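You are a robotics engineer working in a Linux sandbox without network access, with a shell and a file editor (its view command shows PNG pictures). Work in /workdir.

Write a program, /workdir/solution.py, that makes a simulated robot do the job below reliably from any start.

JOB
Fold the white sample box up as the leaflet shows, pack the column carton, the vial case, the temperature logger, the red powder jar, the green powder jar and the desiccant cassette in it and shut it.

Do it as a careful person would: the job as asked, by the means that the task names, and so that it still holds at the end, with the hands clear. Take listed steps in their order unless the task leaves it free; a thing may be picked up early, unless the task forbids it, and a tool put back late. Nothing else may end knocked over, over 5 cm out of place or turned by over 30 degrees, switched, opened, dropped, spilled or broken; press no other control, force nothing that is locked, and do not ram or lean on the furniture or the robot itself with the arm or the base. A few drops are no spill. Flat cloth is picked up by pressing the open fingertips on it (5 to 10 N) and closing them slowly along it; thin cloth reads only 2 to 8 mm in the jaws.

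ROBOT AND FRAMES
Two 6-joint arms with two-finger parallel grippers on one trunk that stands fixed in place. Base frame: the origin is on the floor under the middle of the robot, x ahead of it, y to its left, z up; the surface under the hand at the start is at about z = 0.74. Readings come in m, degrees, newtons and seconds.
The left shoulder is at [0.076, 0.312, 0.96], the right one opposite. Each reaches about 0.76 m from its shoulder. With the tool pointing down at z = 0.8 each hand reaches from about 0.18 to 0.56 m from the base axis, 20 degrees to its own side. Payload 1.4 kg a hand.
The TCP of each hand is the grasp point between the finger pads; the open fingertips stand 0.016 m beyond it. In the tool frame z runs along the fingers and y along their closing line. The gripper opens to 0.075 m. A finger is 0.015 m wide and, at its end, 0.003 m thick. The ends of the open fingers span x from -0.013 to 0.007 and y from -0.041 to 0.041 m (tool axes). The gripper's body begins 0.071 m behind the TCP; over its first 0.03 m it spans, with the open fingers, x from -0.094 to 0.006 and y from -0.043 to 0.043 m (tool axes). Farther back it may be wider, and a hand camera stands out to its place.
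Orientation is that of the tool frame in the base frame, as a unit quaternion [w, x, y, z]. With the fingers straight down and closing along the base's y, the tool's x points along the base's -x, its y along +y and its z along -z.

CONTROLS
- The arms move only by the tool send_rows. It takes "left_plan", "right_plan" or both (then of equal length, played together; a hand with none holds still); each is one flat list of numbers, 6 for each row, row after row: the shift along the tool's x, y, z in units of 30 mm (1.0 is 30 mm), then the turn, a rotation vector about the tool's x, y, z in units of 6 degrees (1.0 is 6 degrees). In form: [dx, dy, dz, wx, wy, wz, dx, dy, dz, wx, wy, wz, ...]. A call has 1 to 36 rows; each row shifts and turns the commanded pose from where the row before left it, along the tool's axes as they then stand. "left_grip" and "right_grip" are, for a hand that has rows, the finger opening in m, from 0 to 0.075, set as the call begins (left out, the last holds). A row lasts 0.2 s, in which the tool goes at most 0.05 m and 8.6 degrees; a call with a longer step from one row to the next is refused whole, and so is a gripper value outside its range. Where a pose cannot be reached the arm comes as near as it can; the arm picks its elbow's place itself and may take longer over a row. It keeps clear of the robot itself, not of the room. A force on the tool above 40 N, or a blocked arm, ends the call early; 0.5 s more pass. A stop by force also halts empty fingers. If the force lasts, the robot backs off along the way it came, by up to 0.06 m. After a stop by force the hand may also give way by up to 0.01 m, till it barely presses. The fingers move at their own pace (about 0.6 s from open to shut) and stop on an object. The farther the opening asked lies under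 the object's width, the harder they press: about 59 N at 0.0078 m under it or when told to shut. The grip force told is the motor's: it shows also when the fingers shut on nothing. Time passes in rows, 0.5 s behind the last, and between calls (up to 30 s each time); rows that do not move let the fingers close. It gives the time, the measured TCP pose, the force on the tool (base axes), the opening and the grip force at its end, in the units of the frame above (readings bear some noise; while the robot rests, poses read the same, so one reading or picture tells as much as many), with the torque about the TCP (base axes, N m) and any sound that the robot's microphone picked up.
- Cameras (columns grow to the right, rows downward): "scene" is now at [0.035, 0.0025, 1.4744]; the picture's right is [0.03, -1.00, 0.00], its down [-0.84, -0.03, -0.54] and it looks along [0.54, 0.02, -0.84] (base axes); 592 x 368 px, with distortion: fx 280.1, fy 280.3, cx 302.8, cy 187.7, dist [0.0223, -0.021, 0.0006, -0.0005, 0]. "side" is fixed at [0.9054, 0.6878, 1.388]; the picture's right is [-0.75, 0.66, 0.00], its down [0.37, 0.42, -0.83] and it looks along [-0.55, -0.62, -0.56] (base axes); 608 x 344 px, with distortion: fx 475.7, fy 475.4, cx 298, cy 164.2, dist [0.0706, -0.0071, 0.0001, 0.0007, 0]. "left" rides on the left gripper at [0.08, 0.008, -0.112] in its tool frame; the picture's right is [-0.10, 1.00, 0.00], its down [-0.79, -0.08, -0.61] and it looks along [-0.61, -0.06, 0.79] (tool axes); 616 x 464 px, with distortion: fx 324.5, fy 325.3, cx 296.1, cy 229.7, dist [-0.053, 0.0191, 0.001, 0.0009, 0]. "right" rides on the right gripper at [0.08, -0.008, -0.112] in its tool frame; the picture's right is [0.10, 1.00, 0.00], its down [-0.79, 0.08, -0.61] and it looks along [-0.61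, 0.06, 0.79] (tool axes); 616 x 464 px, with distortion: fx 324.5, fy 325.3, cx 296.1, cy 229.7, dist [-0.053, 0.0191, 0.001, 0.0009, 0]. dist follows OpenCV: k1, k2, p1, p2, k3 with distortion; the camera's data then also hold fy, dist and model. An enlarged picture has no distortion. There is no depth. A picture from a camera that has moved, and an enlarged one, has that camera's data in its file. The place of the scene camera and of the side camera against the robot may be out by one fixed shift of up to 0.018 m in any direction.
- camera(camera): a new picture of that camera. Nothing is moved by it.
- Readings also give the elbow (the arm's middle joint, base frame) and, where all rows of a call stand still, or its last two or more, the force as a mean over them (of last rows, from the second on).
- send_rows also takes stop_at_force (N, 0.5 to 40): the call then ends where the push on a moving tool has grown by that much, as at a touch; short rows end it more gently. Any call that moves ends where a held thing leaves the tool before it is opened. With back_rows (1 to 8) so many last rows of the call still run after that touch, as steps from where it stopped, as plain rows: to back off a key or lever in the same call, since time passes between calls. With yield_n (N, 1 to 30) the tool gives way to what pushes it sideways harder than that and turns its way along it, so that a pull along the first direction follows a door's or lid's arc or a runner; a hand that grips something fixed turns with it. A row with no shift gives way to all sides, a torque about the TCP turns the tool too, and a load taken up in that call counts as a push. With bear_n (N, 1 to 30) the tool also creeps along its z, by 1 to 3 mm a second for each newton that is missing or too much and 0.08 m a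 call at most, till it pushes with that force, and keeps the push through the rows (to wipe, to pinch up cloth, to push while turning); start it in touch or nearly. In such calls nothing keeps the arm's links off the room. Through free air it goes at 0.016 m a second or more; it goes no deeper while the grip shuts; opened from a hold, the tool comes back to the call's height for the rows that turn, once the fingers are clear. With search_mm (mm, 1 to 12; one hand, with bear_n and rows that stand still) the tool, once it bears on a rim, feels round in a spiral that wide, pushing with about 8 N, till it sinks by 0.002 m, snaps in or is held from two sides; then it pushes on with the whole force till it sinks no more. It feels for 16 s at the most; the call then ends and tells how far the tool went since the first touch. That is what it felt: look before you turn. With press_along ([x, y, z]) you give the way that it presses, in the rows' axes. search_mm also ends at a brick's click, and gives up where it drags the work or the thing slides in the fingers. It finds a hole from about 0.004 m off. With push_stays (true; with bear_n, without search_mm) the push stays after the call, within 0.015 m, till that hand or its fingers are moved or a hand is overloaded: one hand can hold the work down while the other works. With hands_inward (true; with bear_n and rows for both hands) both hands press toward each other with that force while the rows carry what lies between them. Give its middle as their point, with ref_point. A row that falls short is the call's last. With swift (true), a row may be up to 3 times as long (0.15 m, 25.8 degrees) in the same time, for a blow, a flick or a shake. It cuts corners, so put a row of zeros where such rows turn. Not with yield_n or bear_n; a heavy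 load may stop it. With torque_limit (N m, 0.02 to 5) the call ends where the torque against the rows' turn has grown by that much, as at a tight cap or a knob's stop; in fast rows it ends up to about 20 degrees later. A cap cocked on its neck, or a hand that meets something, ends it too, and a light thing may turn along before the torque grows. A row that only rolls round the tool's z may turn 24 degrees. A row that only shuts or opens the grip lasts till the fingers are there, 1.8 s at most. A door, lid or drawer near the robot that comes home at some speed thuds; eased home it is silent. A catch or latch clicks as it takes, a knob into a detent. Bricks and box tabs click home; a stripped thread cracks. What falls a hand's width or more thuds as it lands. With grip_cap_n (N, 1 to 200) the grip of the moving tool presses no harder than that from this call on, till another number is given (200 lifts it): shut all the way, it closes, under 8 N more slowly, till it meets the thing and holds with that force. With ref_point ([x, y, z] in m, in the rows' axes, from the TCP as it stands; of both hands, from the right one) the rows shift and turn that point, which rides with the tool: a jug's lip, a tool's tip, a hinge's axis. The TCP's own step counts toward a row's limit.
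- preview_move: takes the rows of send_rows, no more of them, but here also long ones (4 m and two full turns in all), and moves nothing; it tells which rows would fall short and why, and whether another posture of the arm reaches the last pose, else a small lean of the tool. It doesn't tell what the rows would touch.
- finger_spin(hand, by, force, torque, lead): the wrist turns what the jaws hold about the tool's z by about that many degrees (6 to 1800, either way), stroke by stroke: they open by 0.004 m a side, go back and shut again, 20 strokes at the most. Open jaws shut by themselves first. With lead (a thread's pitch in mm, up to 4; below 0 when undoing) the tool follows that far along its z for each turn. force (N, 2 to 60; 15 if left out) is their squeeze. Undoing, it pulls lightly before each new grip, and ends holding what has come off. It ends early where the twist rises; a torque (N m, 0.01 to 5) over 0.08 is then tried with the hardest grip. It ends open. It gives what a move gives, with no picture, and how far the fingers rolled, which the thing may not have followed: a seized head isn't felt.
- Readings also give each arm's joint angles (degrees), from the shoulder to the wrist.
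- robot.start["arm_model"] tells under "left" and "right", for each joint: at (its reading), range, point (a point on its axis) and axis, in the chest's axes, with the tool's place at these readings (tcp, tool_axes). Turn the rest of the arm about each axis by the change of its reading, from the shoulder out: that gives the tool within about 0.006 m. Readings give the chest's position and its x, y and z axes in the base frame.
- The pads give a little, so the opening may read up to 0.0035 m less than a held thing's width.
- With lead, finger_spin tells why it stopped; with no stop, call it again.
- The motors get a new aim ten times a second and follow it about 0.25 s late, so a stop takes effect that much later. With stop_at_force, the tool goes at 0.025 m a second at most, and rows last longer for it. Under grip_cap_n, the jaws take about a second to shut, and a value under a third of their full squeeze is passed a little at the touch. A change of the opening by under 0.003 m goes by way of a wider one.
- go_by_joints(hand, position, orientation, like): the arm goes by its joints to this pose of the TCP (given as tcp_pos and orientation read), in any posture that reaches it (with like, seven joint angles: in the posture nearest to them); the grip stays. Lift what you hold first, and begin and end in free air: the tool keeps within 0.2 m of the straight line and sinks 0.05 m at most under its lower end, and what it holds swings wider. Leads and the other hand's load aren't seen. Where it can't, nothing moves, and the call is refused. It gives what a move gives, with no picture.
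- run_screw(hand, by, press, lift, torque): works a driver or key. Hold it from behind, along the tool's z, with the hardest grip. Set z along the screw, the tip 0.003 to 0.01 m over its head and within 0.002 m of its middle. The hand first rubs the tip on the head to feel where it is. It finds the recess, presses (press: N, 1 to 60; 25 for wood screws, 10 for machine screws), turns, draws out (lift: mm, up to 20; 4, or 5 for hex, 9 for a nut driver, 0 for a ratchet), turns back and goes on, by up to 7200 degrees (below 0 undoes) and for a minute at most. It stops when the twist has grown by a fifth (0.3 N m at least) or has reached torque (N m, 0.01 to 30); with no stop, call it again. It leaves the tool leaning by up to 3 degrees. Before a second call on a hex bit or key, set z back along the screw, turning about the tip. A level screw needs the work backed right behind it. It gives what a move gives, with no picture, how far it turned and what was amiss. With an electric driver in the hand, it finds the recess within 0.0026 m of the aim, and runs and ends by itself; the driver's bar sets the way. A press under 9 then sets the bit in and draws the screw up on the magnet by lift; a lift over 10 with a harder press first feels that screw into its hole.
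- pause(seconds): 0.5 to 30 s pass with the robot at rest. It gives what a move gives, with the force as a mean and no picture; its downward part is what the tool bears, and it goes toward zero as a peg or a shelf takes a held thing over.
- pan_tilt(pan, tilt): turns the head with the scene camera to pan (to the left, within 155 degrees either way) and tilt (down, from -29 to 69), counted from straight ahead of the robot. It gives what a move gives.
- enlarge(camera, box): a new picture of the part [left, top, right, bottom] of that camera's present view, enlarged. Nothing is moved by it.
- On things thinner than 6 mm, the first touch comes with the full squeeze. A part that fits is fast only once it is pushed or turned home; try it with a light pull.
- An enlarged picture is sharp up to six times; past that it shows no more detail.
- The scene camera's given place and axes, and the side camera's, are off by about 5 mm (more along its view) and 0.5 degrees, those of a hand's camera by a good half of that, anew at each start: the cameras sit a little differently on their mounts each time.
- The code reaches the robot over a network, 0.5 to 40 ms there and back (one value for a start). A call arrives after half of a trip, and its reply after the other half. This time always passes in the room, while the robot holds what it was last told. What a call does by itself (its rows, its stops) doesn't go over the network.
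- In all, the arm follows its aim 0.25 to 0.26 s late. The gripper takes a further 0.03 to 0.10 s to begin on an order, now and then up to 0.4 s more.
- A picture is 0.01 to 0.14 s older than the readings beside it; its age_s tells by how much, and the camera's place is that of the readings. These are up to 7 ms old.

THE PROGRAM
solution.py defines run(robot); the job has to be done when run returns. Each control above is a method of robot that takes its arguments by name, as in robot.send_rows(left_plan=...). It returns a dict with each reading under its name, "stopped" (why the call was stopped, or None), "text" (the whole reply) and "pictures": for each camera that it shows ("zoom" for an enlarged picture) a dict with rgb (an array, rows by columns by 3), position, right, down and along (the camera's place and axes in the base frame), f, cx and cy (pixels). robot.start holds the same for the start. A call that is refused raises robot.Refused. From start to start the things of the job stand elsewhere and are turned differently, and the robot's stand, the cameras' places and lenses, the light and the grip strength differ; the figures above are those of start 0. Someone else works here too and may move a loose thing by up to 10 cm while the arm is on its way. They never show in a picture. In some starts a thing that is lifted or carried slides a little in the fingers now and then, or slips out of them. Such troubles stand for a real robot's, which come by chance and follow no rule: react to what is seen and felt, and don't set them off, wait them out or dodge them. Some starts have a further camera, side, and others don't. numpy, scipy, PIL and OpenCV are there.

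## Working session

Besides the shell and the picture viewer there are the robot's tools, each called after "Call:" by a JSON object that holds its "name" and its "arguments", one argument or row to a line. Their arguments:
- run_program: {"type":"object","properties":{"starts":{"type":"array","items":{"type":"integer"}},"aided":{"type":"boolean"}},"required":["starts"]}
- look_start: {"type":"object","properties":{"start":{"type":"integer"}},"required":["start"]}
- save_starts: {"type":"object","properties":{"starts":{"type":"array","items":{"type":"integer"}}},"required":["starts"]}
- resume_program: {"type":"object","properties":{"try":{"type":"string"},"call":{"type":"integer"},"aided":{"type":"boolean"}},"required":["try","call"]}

Start 0 reads:
t: 0.0
left_tcp_pos: [0.2506, 0.4791, 0.9859]
left_orientation: [0.002, -0.001, 1.0, 0.004]
left_ft_force: [0.1, 0.4, 0.0]
left_ft_torque: [0.0, 0.01, 0.01]
left_opening: 0.075
left_grip_force: 0.0
left_joint angles: [-37.3, 4.6, 0.0, 98.4, 76.6, 90.2, -37.2]
left_elbow: [0.0931, 0.3249, 1.2229]
right_tcp_pos: [0.3099, -0.1206, 0.9532]
right_orientation: [-0.002, -0.001, 1.0, 0.004]
right_ft_force: [0.1, -0.1, 0.3]
right_ft_torque: [-0.03, 0.0, 0.01]
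right_opening: 0.075
right_grip_force: 0.1
right_joint angles: [31.2, 16.0, 0.0, 92.4, 71.5, 89.5, 31.1]
right_elbow: [0.1391, -0.252, 1.214]
chest position: [-0.0001, -0.0, 0.9601]
chest axes: [[1.0, 0.0, 0.0], [0.0, 1.0, 0.0], [0.0, 0.0, 1.0]]
head pan, tilt: [1.8, 57.5]
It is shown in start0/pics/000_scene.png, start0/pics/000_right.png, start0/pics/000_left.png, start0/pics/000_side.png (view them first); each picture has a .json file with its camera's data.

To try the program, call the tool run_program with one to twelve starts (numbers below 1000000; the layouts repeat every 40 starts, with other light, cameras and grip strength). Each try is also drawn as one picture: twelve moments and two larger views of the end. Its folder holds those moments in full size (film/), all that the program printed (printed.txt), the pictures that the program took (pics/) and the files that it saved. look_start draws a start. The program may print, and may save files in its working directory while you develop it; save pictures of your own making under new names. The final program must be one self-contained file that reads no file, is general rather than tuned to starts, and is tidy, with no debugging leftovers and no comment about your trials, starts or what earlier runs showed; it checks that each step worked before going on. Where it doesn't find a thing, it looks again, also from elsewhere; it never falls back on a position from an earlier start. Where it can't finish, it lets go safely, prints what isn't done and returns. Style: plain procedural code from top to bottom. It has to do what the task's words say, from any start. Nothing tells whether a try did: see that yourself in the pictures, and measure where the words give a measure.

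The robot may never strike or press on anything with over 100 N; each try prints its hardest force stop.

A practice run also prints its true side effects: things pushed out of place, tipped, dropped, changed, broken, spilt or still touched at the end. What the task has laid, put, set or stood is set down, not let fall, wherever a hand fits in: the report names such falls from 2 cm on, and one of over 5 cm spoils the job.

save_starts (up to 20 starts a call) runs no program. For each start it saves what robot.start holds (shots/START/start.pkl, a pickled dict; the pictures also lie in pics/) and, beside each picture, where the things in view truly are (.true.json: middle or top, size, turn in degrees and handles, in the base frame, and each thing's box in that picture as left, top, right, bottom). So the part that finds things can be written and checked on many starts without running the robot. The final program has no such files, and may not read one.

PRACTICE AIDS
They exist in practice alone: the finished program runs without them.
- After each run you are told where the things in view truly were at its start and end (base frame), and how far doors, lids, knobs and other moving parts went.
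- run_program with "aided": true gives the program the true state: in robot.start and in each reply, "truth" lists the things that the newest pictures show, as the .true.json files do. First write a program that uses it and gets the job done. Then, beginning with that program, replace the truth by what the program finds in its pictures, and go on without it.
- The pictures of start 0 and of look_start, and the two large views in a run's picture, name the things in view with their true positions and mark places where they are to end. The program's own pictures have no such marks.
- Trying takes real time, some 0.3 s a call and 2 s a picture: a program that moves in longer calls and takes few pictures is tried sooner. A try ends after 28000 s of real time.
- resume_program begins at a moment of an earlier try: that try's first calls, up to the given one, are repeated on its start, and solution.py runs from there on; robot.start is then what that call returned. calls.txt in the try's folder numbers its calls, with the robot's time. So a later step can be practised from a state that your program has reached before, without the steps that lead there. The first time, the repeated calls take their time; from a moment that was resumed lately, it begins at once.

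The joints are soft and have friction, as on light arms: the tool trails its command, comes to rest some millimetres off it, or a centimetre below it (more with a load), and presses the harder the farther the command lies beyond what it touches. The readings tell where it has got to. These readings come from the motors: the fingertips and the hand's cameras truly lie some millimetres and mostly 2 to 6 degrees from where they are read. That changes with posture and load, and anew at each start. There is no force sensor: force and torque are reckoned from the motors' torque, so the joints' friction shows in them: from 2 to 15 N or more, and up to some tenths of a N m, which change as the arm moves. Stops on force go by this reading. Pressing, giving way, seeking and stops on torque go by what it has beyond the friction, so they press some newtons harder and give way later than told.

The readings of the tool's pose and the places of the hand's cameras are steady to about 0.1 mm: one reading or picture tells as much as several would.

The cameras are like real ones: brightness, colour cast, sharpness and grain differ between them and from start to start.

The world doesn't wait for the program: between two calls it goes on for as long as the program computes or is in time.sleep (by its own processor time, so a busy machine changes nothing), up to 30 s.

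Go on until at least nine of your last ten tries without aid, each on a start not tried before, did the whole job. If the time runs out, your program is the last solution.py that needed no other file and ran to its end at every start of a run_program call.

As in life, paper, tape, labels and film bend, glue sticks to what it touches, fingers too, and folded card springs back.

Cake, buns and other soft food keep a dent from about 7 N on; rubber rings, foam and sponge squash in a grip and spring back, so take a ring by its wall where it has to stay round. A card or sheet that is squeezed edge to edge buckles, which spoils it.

```bash
cd /workdir; ls -laR . | head -50; cat start0/pics/*.json; nproc; free -g; python3 -V
```

```text
.:
total 16
drwxr-xr-x  4 agent agent 4096 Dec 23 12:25 .
drwxr-xr-x 22 root  root  4096 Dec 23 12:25 ..
drwxr-xr-x  2 agent agent 4096 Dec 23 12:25 pics
drwxr-xr-x  3 agent agent 4096 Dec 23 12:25 start0

./pics:
total 8
drwxr-xr-x 2 agent agent 4096 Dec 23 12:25 .
drwxr-xr-x 4 agent agent 4096 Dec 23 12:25 ..

./start0:
total 12
drwxr-xr-x 3 agent agent 4096 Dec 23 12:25 .
drwxr-xr-x 4 agent agent 4096 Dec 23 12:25 ..
drwxr-xr-x 2 agent agent 4096 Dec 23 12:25 pics

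./start0/pics:
total 1356
drwxr-xr-x 2 agent agent   4096 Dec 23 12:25 .
drwxr-xr-x 3 agent agent   4096 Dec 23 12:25 ..
-rw-r--r-- 1 agent agent    275 Jan  1  1970 000_left.json
-rw-r--r-- 1 agent agent 331208 Jan  1  1970 000_left.png
-rw-r--r-- 1 agent agent    269 Jan  1  1970 000_right.json
-rw-r--r-- 1 agent agent 387315 Jan  1  1970 000_right.png
-rw-r--r-- 1 agent agent    274 Jan  1  1970 000_scene.json
-rw-r--r-- 1 agent agent 299548 Jan  1  1970 000_scene.png
-rw-r--r-- 1 agent agent    275 Jan  1  1970 000_side.json
-rw-r--r-- 1 agent agent 338912 Jan  1  1970 000_side.png
{"position": [0.1694, 0.4855, 1.0975], "right": [0.0966, 0.9953, 0.0057], "down": [0.7856, -0.0798, 0.6136], "along": [0.6112, -0.0548, -0.7896], "f": 324.5, "cx": 296.1, "cy": 229.7, "fy": 325.3, "dist": [-0.053, 0.0191, 0.001, 0.0009, 0], "model": "radial", "age_s": 0.086}{"position": [0.23, -0.1298, 1.0641], "right": [-0.0993, 0.995, 0.0064], "down": [0.79, 0.075, 0.6086], "along": [0.6051, 0.0654, -0.7935], "f": 324.5, "cx": 296.1, "cy": 229.7, "fy": 325.3, "dist": [-0.053, 0.0191, 0.001, 0.0009, 0], "model": "radial", "age_s": 0.075}{"position": [0.035, 0.0025, 1.4744], "right": [0.0308, -0.9995, 0.0], "down": [-0.8427, -0.026, -0.5378], "along": [0.5375, 0.0166, -0.8431], "f": 280.1, "cx": 302.8, "cy": 187.7, "fy": 280.3, "dist": [0.0223, -0.021, 0.0006, -0.0005, 0], "model": "radial", "age_s": 0.099}{"position": [0.9054, 0.6878, 1.388], "right": [-0.7507, 0.6606, 0.0], "down": [0.3683, 0.4185, -0.8302], "along": [-0.5485, -0.6232, -0.5575], "f": 475.7, "cx": 298.0, "cy": 164.2, "fy": 475.4, "dist": [0.0706, -0.0071, 0.0001, 0.0007, 0], "model": "radial", "age_s": 0.087}2
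               total        used        free      shared  buff/cache   available
Mem:               3           0           3           0           0           3
Swap:              0           0           0
Python 3.13.15
```

View /workdir/start0/pics/000_scene.png

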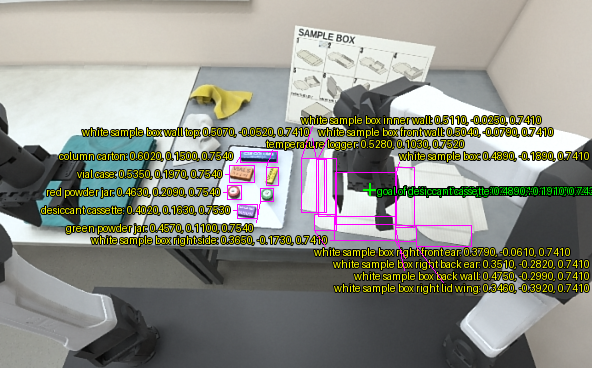

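View /workdir/start0/pics/000_right.png

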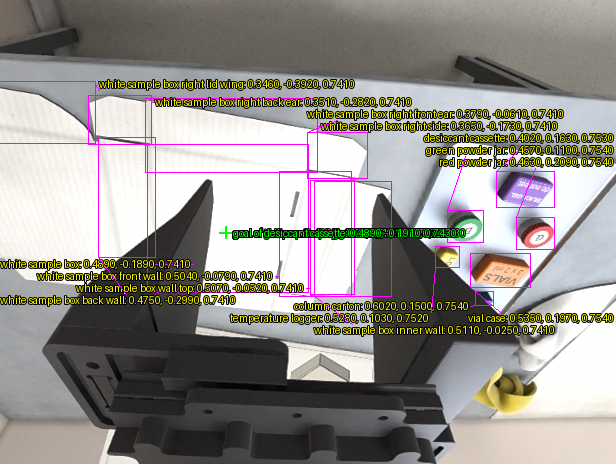

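View /workdir/start0/pics/000_left.png

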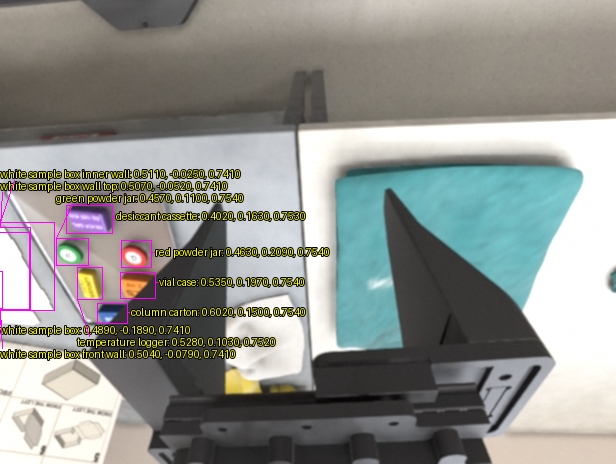

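View /workdir/start0/pics/000_side.png

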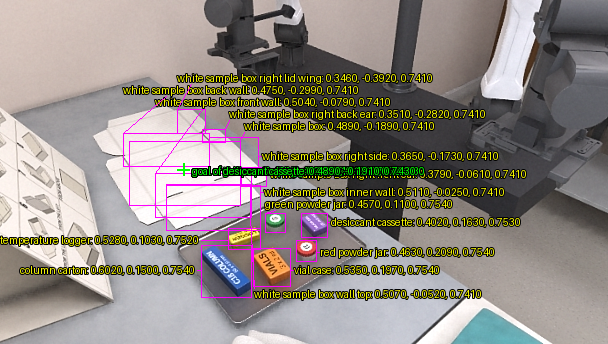

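Call:
{"name": "save_starts", "arguments": {
  "starts": [0,1,2,3,4,5,6,7,8,9,10,11,12,13,14,15,16,17,18,19]
}}

```text
shots/0: start.pkl, pics/000_scene.true.json, pics/000_right.true.json, pics/000_left.true.json, pics/000_side.true.json
shots/1: start.pkl, pics/000_scene.true.json, pics/000_right.true.json, pics/000_left.true.json, pics/000_side.true.json
shots/2: start.pkl, pics/000_scene.true.json, pics/000_right.true.json, pics/000_left.true.json, pics/000_side.true.json
shots/3: start.pkl, pics/000_scene.true.json, pics/000_right.true.json, pics/000_left.true.json, pics/000_side.true.json
shots/4: start.pkl, pics/000_scene.true.json, pics/000_right.true.json, pics/000_left.true.json, pics/000_side.true.json
shots/5: start.pkl, pics/000_scene.true.json, pics/000_right.true.json, pics/000_left.true.json, pics/000_side.true.json
shots/6: start.pkl, pics/000_scene.true.json, pics/000_right.true.json, pics/000_left.true.json, pics/000_side.true.json
shots/7: start.pkl, pics/000_scene.true.json, pics/000_right.true.json, pics/000_left.true.json, pics/000_side.true.json
shots/8: start.pkl, pics/000_scene.true.json, pics/000_right.true.json, pics/000_left.true.json, pics/000_side.true.json
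shots/9: start.pkl, pics/000_scene.true.json, pics/000_right.true.json, pics/000_left.true.json, pics/000_side.true.json
shots/10: start.pkl, pics/000_scene.true.json, pics/000_right.true.json, pics/000_left.true.json, pics/000_side.true.json
shots/11: start.pkl, pics/000_scene.true.json, pics/000_right.true.json, pics/000_left.true.json, pics/000_side.true.json
shots/12: start.pkl, pics/000_scene.true.json, pics/000_right.true.json, pics/000_left.true.json, pics/000_side.true.json
shots/13: start.pkl, pics/000_scene.true.json, pics/000_right.true.json, pics/000_left.true.json, pics/000_side.true.json
shots/14: start.pkl, pics/000_scene.true.json, pics/000_right.true.json, pics/000_left.true.json, pics/000_side.true.json
shots/15: start.pkl, pics/000_scene.true.json, pics/000_right.true.json, pics/000_left.true.json, pics/000_side.true.json
shots/16: start.pkl, pics/000_scene.true.json, pics/000_right.true.json, pics/000_left.true.json, pics/000_side.true.json
shots/17: start.pkl, pics/000_scene.true.json, pics/000_right.true.json, pics/000_left.true.json, pics/000_side.true.json
shots/18: start.pkl, pics/000_scene.true.json, pics/000_right.true.json, pics/000_left.true.json, pics/000_side.true.json
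shots/19: start.pkl, pics/000_scene.true.json, pics/000_right.true.json, pics/000_left.true.json, pics/000_side.true.json
```

```bash
cd /workdir; ls -R shots | head -40; pip list 2>/dev/null | head -50
```

```text
shots:
0
1
10
11
12
13
14
15
16
17
18
19
2
3
4
5
6
7
8
9

shots/0:
pics
start.pkl

shots/0/pics:
000_left.json
000_left.png
000_left.true.json
000_right.json
000_right.png
000_right.true.json
000_scene.json
000_scene.png
000_scene.true.json
000_side.json
000_side.png
000_side.true.json
```

```bash
cd /workdir; for c in scene right side; do python3 -c "
import json
d=json.load(open('shots/0/pics/000_$c.true.json'))
print(type(d))
for x in (d if isinstance(d,list) else d.items()): print(x)
"; done; python3 -c "
import pickle
d=pickle.load(open('shots/0/start.pkl','rb'))
for k,v in d.items():
    if k=='pictures':
        for c,p in v.items(): print(c,{a:(b if a!='rgb' else b.shape) for a,b in p.items()})
    else: print(k,v)
"
```

```text
<class 'dict'>
('time_s', 0.0)
('things', [{'name': 'white sample box', 'centre': [0.489, -0.189, 0.741], 'size': [0.203, 0.173, 0.003], 'yaw': 173.0, 'tilt': 0, 'foot_top_z': [0.74, 0.743], 'box': [335, 172, 396, 224]}, {'name': 'column carton', 'centre': [0.602, 0.15, 0.754], 'size': [0.115, 0.028, 0.02], 'yaw': -91.0, 'tilt': 0, 'foot_top_z': [0.744, 0.764], 'box': [240, 151, 277, 162]}, {'name': 'white sample box inside', 'top': [0.489, -0.191, 0.743], 'size': [0.176, 0.136], 'yaw': 173.0}, {'name': 'vial case', 'centre': [0.535, 0.197, 0.754], 'size': [0.066, 0.042, 0.02], 'yaw': -100.0, 'tilt': 0, 'foot_top_z': [0.744, 0.764], 'box': [229, 165, 254, 182]}, {'name': 'temperature logger', 'centre': [0.528, 0.103, 0.752], 'size': [0.058, 0.024, 0.017], 'yaw': -14.0, 'tilt': 0, 'foot_top_z': [0.744, 0.761], 'box': [266, 167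, 278, 185]}, {'name': 'red powder jar', 'centre': [0.463, 0.209, 0.754], 'size': [0.036, 0.036, 0.021], 'yaw': -94.0, 'tilt': 0, 'foot_top_z': [0.744, 0.765], 'box': [227, 185, 241, 199]}, {'name': 'green powder jar', 'centre': [0.457, 0.11, 0.754], 'size': [0.036, 0.036, 0.021], 'yaw': -94.0, 'tilt': 0, 'foot_top_z': [0.744, 0.765], 'box': [260, 188, 273, 201]}, {'name': 'desiccant cassette', 'centre': [0.402, 0.163, 0.753], 'size': [0.05, 0.034, 0.018], 'yaw': -99.0, 'tilt': 0, 'foot_top_z': [0.744, 0.762], 'box': [237, 204, 257, 218]}, {'name': 'white sample box right side', 'centre': [0.365, -0.173, 0.741], 'moves': 'turns', 'axis': [0.13, 0.99, 0.0], 'pivot': [0.389, -0.176, 0.741], 'now': 0.0, 'shut_open': [90.0, 0.0], 'box': [334, 216, 395, 240]}, {'name': 'white sample box right front ear', 'centre': [0.379, -0.061, 0.741], 'handles': [[0.386, -0.039, 0.741]], 'moves': 'turns', 'axis': [0.99, -0.13, 0.0], 'pivot': [0.375, -0.09, 0.741], 'now': -0.0, 'shut_open': [90.0, 0.0], 'box': [314, 214, 336, 230]}, {'name': 'white sample box right back ear', 'centre': [0.351, -0.282, 0.741], 'handles': [[0.352, -0.303, 0.741]], 'moves': 'turns', 'axis': [-0.99, 0.13, 0.0], 'pivot': [0.353, -0.255, 0.741], 'now': 0.0, 'shut_open': [90.0, 0.0], 'box': [395, 225, 416, 241]}, {'name': 'white sample box front wall', 'centre': [0.504, -0.079, 0.741], 'moves': 'turns', 'axis': [0.99, -0.13, 0.0], 'pivot': [0.5, -0.103, 0.741], 'now': -0.0, 'shut_open': [90.0, 0.0], 'box': [318, 158, 336, 216]}, {'name': 'white sample box wall top', 'centre': [0.507, -0.052, 0.741], 'moves': 'turns', 'axis': [0.99, -0.13, 0.0], 'pivot': [0.507, -0.056, 0.741], 'now': -0.0, 'shut_open': [90.0, 0.0], 'box': [316, 159, 326, 212]}, {'name': 'white sample box inner wall', 'centre': [0.511, -0.025, 0.741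], 'handles': [[0.513, -0.01, 0.741]], 'moves': 'turns', 'axis': [0.99, -0.13, 0.0], 'pivot': [0.508, -0.049, 0.741], 'now': -0.0, 'shut_open': [90.0, 0.0], 'box': [301, 158, 324, 212]}, {'name': 'white sample box back wall', 'centre': [0.475, -0.299, 0.741], 'moves': 'turns', 'axis': [-0.99, 0.13, 0.0], 'pivot': [0.478, -0.275, 0.741], 'now': -0.0, 'shut_open': [90.0, 0.0], 'box': [395, 167, 414, 227]}, {'name': 'white sample box right lid wing', 'centre': [0.346, -0.392, 0.741], 'handles': [[0.332, -0.401, 0.741]], 'moves': 'turns', 'axis': [0.13, 0.99, 0.0], 'pivot': [0.365, -0.391, 0.741], 'now': 0.0, 'shut_open': [90.0, 0.0], 'box': [416, 225, 471, 246]}])
<class 'dict'>
('time_s', 0.0)
('things', [{'name': 'white sample box', 'centre': [0.489, -0.189, 0.741], 'size': [0.203, 0.173, 0.003], 'yaw': 173.0, 'tilt': 0, 'foot_top_z': [0.74, 0.743], 'box': [147, 144, 308, 292]}, {'name': 'column carton', 'centre': [0.602, 0.15, 0.754], 'size': [0.115, 0.028, 0.02], 'yaw': -91.0, 'tilt': 0, 'foot_top_z': [0.744, 0.764], 'box': [475, 291, 493, 305]}, {'name': 'white sample box inside', 'top': [0.489, -0.191, 0.743], 'size': [0.176, 0.136], 'yaw': 173.0}, {'name': 'vial case', 'centre': [0.535, 0.197, 0.754], 'size': [0.066, 0.042, 0.02], 'yaw': -100.0, 'tilt': 0, 'foot_top_z': [0.744, 0.764], 'box': [470, 253, 530, 287]}, {'name': 'temperature logger', 'centre': [0.528, 0.103, 0.752], 'size': [0.058, 0.024, 0.017], 'yaw': -14.0, 'tilt': 0, 'foot_top_z': [0.744, 0.761], 'box': [435, 246, 459, 267]}, {'name': 'red powder jar', 'centre': [0.463, 0.209, 0.754], 'size': [0.036, 0.036, 0.021], 'yaw': -94.0, 'tilt': 0, 'foot_top_z': [0.744, 0.765], 'box': [516, 217, 554, 249]}, {'name': 'green powder jar', 'centre': [0.457, 0.11, 0.754], 'size': [0.036, 0.036, 0.021], 'yaw': -94.0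, 'tilt': 0, 'foot_top_z': [0.744, 0.765], 'box': [447, 210, 483, 242]}, {'name': 'desiccant cassette', 'centre': [0.402, 0.163, 0.753], 'size': [0.05, 0.034, 0.018], 'yaw': -99.0, 'tilt': 0, 'foot_top_z': [0.744, 0.762], 'box': [496, 171, 554, 207]}, {'name': 'white sample box right side', 'centre': [0.365, -0.173, 0.741], 'moves': 'turns', 'axis': [0.13, 0.99, 0.0], 'pivot': [0.389, -0.176, 0.741], 'now': 0.0, 'shut_open': [90.0, 0.0], 'box': [145, 98, 317, 172]}, {'name': 'white sample box right front ear', 'centre': [0.379, -0.061, 0.741], 'handles': [[0.386, -0.039, 0.741]], 'moves': 'turns', 'axis': [0.99, -0.13, 0.0], 'pivot': [0.375, -0.09, 0.741], 'now': -0.0, 'shut_open': [90.0, 0.0], 'box': [307, 132, 367, 178]}, {'name': 'white sample box right back ear', 'centre': [0.351, -0.282, 0.741], 'handles': [[0.352, -0.303, 0.741]], 'moves': 'turns', 'axis': [-0.99, 0.13, 0.0], 'pivot': [0.353, -0.255, 0.741], 'now': 0.0, 'shut_open': [90.0, 0.0], 'box': [88, 95, 151, 144]}, {'name': 'white sample box front wall', 'centre': [0.504, -0.079, 0.741], 'moves': 'turns', 'axis': [0.99, -0.13, 0.0], 'pivot': [0.5, -0.103, 0.741], 'now': -0.0, 'shut_open': [90.0, 0.0], 'box': [279, 171, 351, 296]}, {'name': 'white sample box wall top', 'centre': [0.507, -0.052, 0.741], 'moves': 'turns', 'axis': [0.99, -0.13, 0.0], 'pivot': [0.507, -0.056, 0.741], 'now': -0.0, 'shut_open': [90.0, 0.0], 'box': [310, 180, 354, 294]}, {'name': 'white sample box inner wall', 'centre': [0.511, -0.025, 0.741], 'handles': [[0.513, -0.01, 0.741]], 'moves': 'turns', 'axis': [0.99, -0.13, 0.0], 'pivot': [0.508, -0.049, 0.741], 'now': -0.0, 'shut_open': [90.0, 0.0], 'box': [314, 181, 391, 296]}, {'name': 'white sample box back wall', 'centre': [0.475, -0.299, 0.741], 'moves': 'turns', 'axis': [-0.99, 0.13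, 0.0], 'pivot': [0.478, -0.275, 0.741], 'now': -0.0, 'shut_open': [90.0, 0.0], 'box': [98, 137, 155, 257]}, {'name': 'white sample box right lid wing', 'centre': [0.346, -0.392, 0.741], 'handles': [[0.332, -0.401, 0.741]], 'moves': 'turns', 'axis': [0.13, 0.99, 0.0], 'pivot': [0.365, -0.391, 0.741], 'now': 0.0, 'shut_open': [90.0, 0.0], 'box': [-25, 81, 95, 143]}])
<class 'dict'>
('time_s', 0.0)
('things', [{'name': 'white sample box', 'centre': [0.489, -0.189, 0.741], 'size': [0.203, 0.173, 0.003], 'yaw': 173.0, 'tilt': 0, 'foot_top_z': [0.74, 0.743], 'box': [129, 141, 240, 205]}, {'name': 'column carton', 'centre': [0.602, 0.15, 0.754], 'size': [0.115, 0.028, 0.02], 'yaw': -91.0, 'tilt': 0, 'foot_top_z': [0.744, 0.764], 'box': [201, 245, 251, 297]}, {'name': 'white sample box inside', 'top': [0.489, -0.191, 0.743], 'size': [0.176, 0.136], 'yaw': 173.0}, {'name': 'vial case', 'centre': [0.535, 0.197, 0.754], 'size': [0.066, 0.042, 0.02], 'yaw': -100.0, 'tilt': 0, 'foot_top_z': [0.744, 0.764], 'box': [253, 248, 290, 286]}, {'name': 'temperature logger', 'centre': [0.528, 0.103, 0.752], 'size': [0.058, 0.024, 0.017], 'yaw': -14.0, 'tilt': 0, 'foot_top_z': [0.744, 0.761], 'box': [228, 228, 260, 249]}, {'name': 'red powder jar', 'centre': [0.463, 0.209, 0.754], 'size': [0.036, 0.036, 0.021], 'yaw': -94.0, 'tilt': 0, 'foot_top_z': [0.744, 0.765], 'box': [296, 240, 316, 261]}, {'name': 'green powder jar', 'centre': [0.457, 0.11, 0.754], 'size': [0.036, 0.036, 0.021], 'yaw': -94.0, 'tilt': 0, 'foot_top_z': [0.744, 0.765], 'box': [265, 213, 285, 232]}, {'name': 'desiccant cassette', 'centre': [0.402, 0.163, 0.753], 'size': [0.05, 0.034, 0.018], 'yaw': -99.0, 'tilt': 0, 'foot_top_z': [0.744, 0.762], 'box': [301, 213, 327, 237]}, {'name': 'white sample box right side', 'centre':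 [0.365, -0.173, 0.741], 'moves': 'turns', 'axis': [0.13, 0.99, 0.0], 'pivot': [0.389, -0.176, 0.741], 'now': 0.0, 'shut_open': [90.0, 0.0], 'box': [209, 137, 258, 173]}, {'name': 'white sample box right front ear', 'centre': [0.379, -0.061, 0.741], 'handles': [[0.386, -0.039, 0.741]], 'moves': 'turns', 'axis': [0.99, -0.13, 0.0], 'pivot': [0.375, -0.09, 0.741], 'now': -0.0, 'shut_open': [90.0, 0.0], 'box': [241, 167, 266, 186]}, {'name': 'white sample box right back ear', 'centre': [0.351, -0.282, 0.741], 'handles': [[0.352, -0.303, 0.741]], 'moves': 'turns', 'axis': [-0.99, 0.13, 0.0], 'pivot': [0.353, -0.255, 0.741], 'now': 0.0, 'shut_open': [90.0, 0.0], 'box': [202, 129, 225, 142]}, {'name': 'white sample box front wall', 'centre': [0.504, -0.079, 0.741], 'moves': 'turns', 'axis': [0.99, -0.13, 0.0], 'pivot': [0.5, -0.103, 0.741], 'now': -0.0, 'shut_open': [90.0, 0.0], 'box': [155, 173, 251, 217]}, {'name': 'white sample box wall top', 'centre': [0.507, -0.052, 0.741], 'moves': 'turns', 'axis': [0.99, -0.13, 0.0], 'pivot': [0.507, -0.056, 0.741], 'now': -0.0, 'shut_open': [90.0, 0.0], 'box': [166, 184, 250, 217]}, {'name': 'white sample box inner wall', 'centre': [0.511, -0.025, 0.741], 'handles': [[0.513, -0.01, 0.741]], 'moves': 'turns', 'axis': [0.99, -0.13, 0.0], 'pivot': [0.508, -0.049, 0.741], 'now': -0.0, 'shut_open': [90.0, 0.0], 'box': [166, 185, 260, 230]}, {'name': 'white sample box back wall', 'centre': [0.475, -0.299, 0.741], 'moves': 'turns', 'axis': [-0.99, 0.13, 0.0], 'pivot': [0.478, -0.275, 0.741], 'now': -0.0, 'shut_open': [90.0, 0.0], 'box': [123, 133, 209, 166]}, {'name': 'white sample box right lid wing', 'centre': [0.346, -0.392, 0.741], 'handles': [[0.332, -0.401, 0.741]], 'moves': 'turns', 'axis': [0.13, 0.99, 0.0], 'pivot': [0.365, -0.391, 0.741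], 'now': 0.0, 'shut_open': [90.0, 0.0], 'box': [177, 109, 205, 133]}])
stopped None
text t: 0.0
left_tcp_pos: [0.2506, 0.4791, 0.9859]
left_orientation: [0.002, -0.001, 1.0, 0.004]
left_ft_force: [0.1, 0.4, 0.0]
left_ft_torque: [0.0, 0.01, 0.01]
left_opening: 0.075
left_grip_force: 0.0
left_joint angles: [-37.3, 4.6, 0.0, 98.4, 76.6, 90.2, -37.2]
left_elbow: [0.0931, 0.3249, 1.2229]
right_tcp_pos: [0.3099, -0.1206, 0.9532]
right_orientation: [-0.002, -0.001, 1.0, 0.004]
right_ft_force: [0.1, -0.1, 0.3]
right_ft_torque: [-0.03, 0.0, 0.01]
right_opening: 0.075
right_grip_force: 0.1
right_joint angles: [31.2, 16.0, 0.0, 92.4, 71.5, 89.5, 31.1]
right_elbow: [0.1391, -0.252, 1.214]
chest position: [-0.0001, -0.0, 0.9601]
chest axes: [[1.0, 0.0, 0.0], [0.0, 1.0, 0.0], [0.0, 0.0, 1.0]]
head pan, tilt: [1.8, 57.5]
t 0.0
left_tcp_pos [0.2506, 0.4791, 0.9859]
left_orientation [0.002, -0.001, 1.0, 0.004]
left_ft_force [0.1, 0.4, 0.0]
left_ft_torque [0.0, 0.01, 0.01]
left_opening 0.075
left_grip_force 0.0
left_joint angles [-37.3, 4.6, 0.0, 98.4, 76.6, 90.2, -37.2]
left_elbow [0.0931, 0.3249, 1.2229]
right_tcp_pos [0.3099, -0.1206, 0.9532]
right_orientation [-0.002, -0.001, 1.0, 0.004]
right_ft_force [0.1, -0.1, 0.3]
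right_ft_torque [-0.03, 0.0, 0.01]
right_opening 0.075
right_grip_force 0.1
right_joint angles [31.2, 16.0, 0.0, 92.4, 71.5, 89.5, 31.1]
right_elbow [0.1391, -0.252, 1.214]
chest position [-0.0001, -0.0, 0.9601]
chest axes [[1.0, 0.0, 0.0], [0.0, 1.0, 0.0], [0.0, 0.0, 1.0]]
head pan, tilt [1.8, 57.5]
scene {'position': array([0.035 , 0.0025, 1.4744]), 'right': array([ 0.0308, -0.9995,  0.    ]), 'down': array([-0.8427, -0.026 , -0.5378]), 'along': array([ 0.5375,  0.0166, -0.8431]), 'f': 280.1, 'cx': 302.8, 'cy': 187.7, 'fy': 280.3, 'dist': array([ 0.0223, -0.021 ,  0.0006, -0.0005,  0.    ]), 'model': 'radial', 'age_s': 0.099, 'rgb': (368, 592, 3)}
right {'position': array([ 0.23  , -0.1298,  1.0641]), 'right': array([-0.0993,  0.995 ,  0.0064]), 'down': array([0.79  , 0.075 , 0.6086]), 'along': array([ 0.6051,  0.0654, -0.7935]), 'f': 324.5, 'cx': 296.1, 'cy': 229.7, 'fy': 325.3, 'dist': array([-0.053 ,  0.0191,  0.001 ,  0.0009,  0.    ]), 'model': 'radial', 'age_s': 0.075, 'rgb': (464, 616, 3)}
left {'position': array([0.1694, 0.4855, 1.0975]), 'right': array([0.0966, 0.9953, 0.0057]), 'down': array([ 0.7856, -0.0798,  0.6136]), 'along': array([ 0.6112, -0.0548, -0.7896]), 'f': 324.5, 'cx': 296.1, 'cy': 229.7, 'fy': 325.3, 'dist': array([-0.053 ,  0.0191,  0.001 ,  0.0009,  0.    ]), 'model': 'radial', 'age_s': 0.086, 'rgb': (464, 616, 3)}
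side {'position': array([0.9054, 0.6878, 1.388 ]), 'right': array([-0.7507,  0.6606,  0.    ]), 'down': array([ 0.3683,  0.4185, -0.8302]), 'along': array([-0.5485, -0.6232, -0.5575]), 'f': 475.7, 'cx': 298.0, 'cy': 164.2, 'fy': 475.4, 'dist': array([ 0.0706, -0.0071,  0.0001,  0.0007,  0.    ]), 'model': 'radial', 'age_s': 0.087, 'rgb': (344, 608, 3)}
arm_model {'left': {'at': [-37.28, 4.61, 0.0, 98.41, 76.57, 90.2, -37.22], 'range': [[-148.0, 173.0], [-88.0, 118.0], [0.0, 0.0], [2.0, 175.0], [-88.0, 88.0], [2.0, 178.0], [-118.0, 118.0]], 'point': [[0.06, 0.3, -0.0409], [0.0759, 0.3121, 0.0], [0.0759, 0.3121, 0.0], [0.0928, 0.325, 0.2631], [0.2935, 0.4777, 0.2664], [0.3254, 0.502, 0.1927], [0.294, 0.4783, 0.1571]], 'axis': [[0.0, 0.0, -1.0], [-0.6056, 0.7957, 0.0], [0.0, 0.0, 0.0], [-0.6056, 0.7957, 0.0], [-0.6056, 0.7957, 0.0], [0.7957, 0.6056, 0.007], [-0.0034, -0.007, 1.0]], 'slides': [False, False, False, False, False, False, False], 'tcp': [0.2505, 0.4792, 0.0259], 'tool_axes': [[-1.0, -0.001, -0.0034], [-0.001, 1.0, 0.007], [0.0034, 0.007, -1.0]]}, 'right': {'at': [31.18, 16.0, 0.0, 92.43, 71.53, 89.51, 31.08], 'range': [[-148.0, 173.0], [-88.0, 118.0], [0.0, 0.0], [2.0, 175.0], [-88.0, 88.0], [2.0, 178.0], [-118.0, 118.0]], 'point': [[0.06, -0.3, -0.0409], [0.0771, -0.2896, 0.0], [0.0771, -0.2896, 0.0], [0.1394, -0.2519, 0.2538], [0.3544, -0.1218, 0.2332], [0.3883, -0.1013, 0.1592], [0.3544, -0.1215, 0.1239]], 'axis': [[0.0, 0.0, 1.0], [-0.5178, 0.8555, 0.0], [0.0, 0.0, 0.0], [-0.5178, 0.8555, 0.0], [-0.5178, 0.8555, 0.0], [-0.8555, -0.5178, -0.0007], [-0.0038, 0.0076, -1.0]], 'slides': [False, False, False, False, False, False, False], 'tcp': [0.3099, -0.1206, -0.0069], 'tool_axes': [[-1.0, -0.0018, 0.0038], [-0.0018, 1.0, 0.0076], [-0.0038, 0.0076, -1.0]]}}
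```

```bash
cd /workdir; mkdir -p v; python3 -c "
from PIL import Image
for k in range(2):
    W=Image.new('RGB',(592*3,368*4))
    for i in range(10):
        im=Image.open(f'shots/{k*10+i}/pics/000_scene.png')
        W.paste(im,((i%3)*592,(i//3)*368))
    W.save(f'v/scenes{k}.png')
"; python3 -c "import numpy,scipy,cv2,PIL;print(numpy.__version__,scipy.__version__,cv2.__version__,PIL.__version__)"; python3 -c "import matplotlib"; python3 -c "import mujoco"
```

```text
2.3.5 1.16.1 4.12.0 12.3.0Traceback (most recent call last):
  File "<string>", line 1, in <module>
    import matplotlib
ModuleNotFoundError: No module named 'matplotlib'
```

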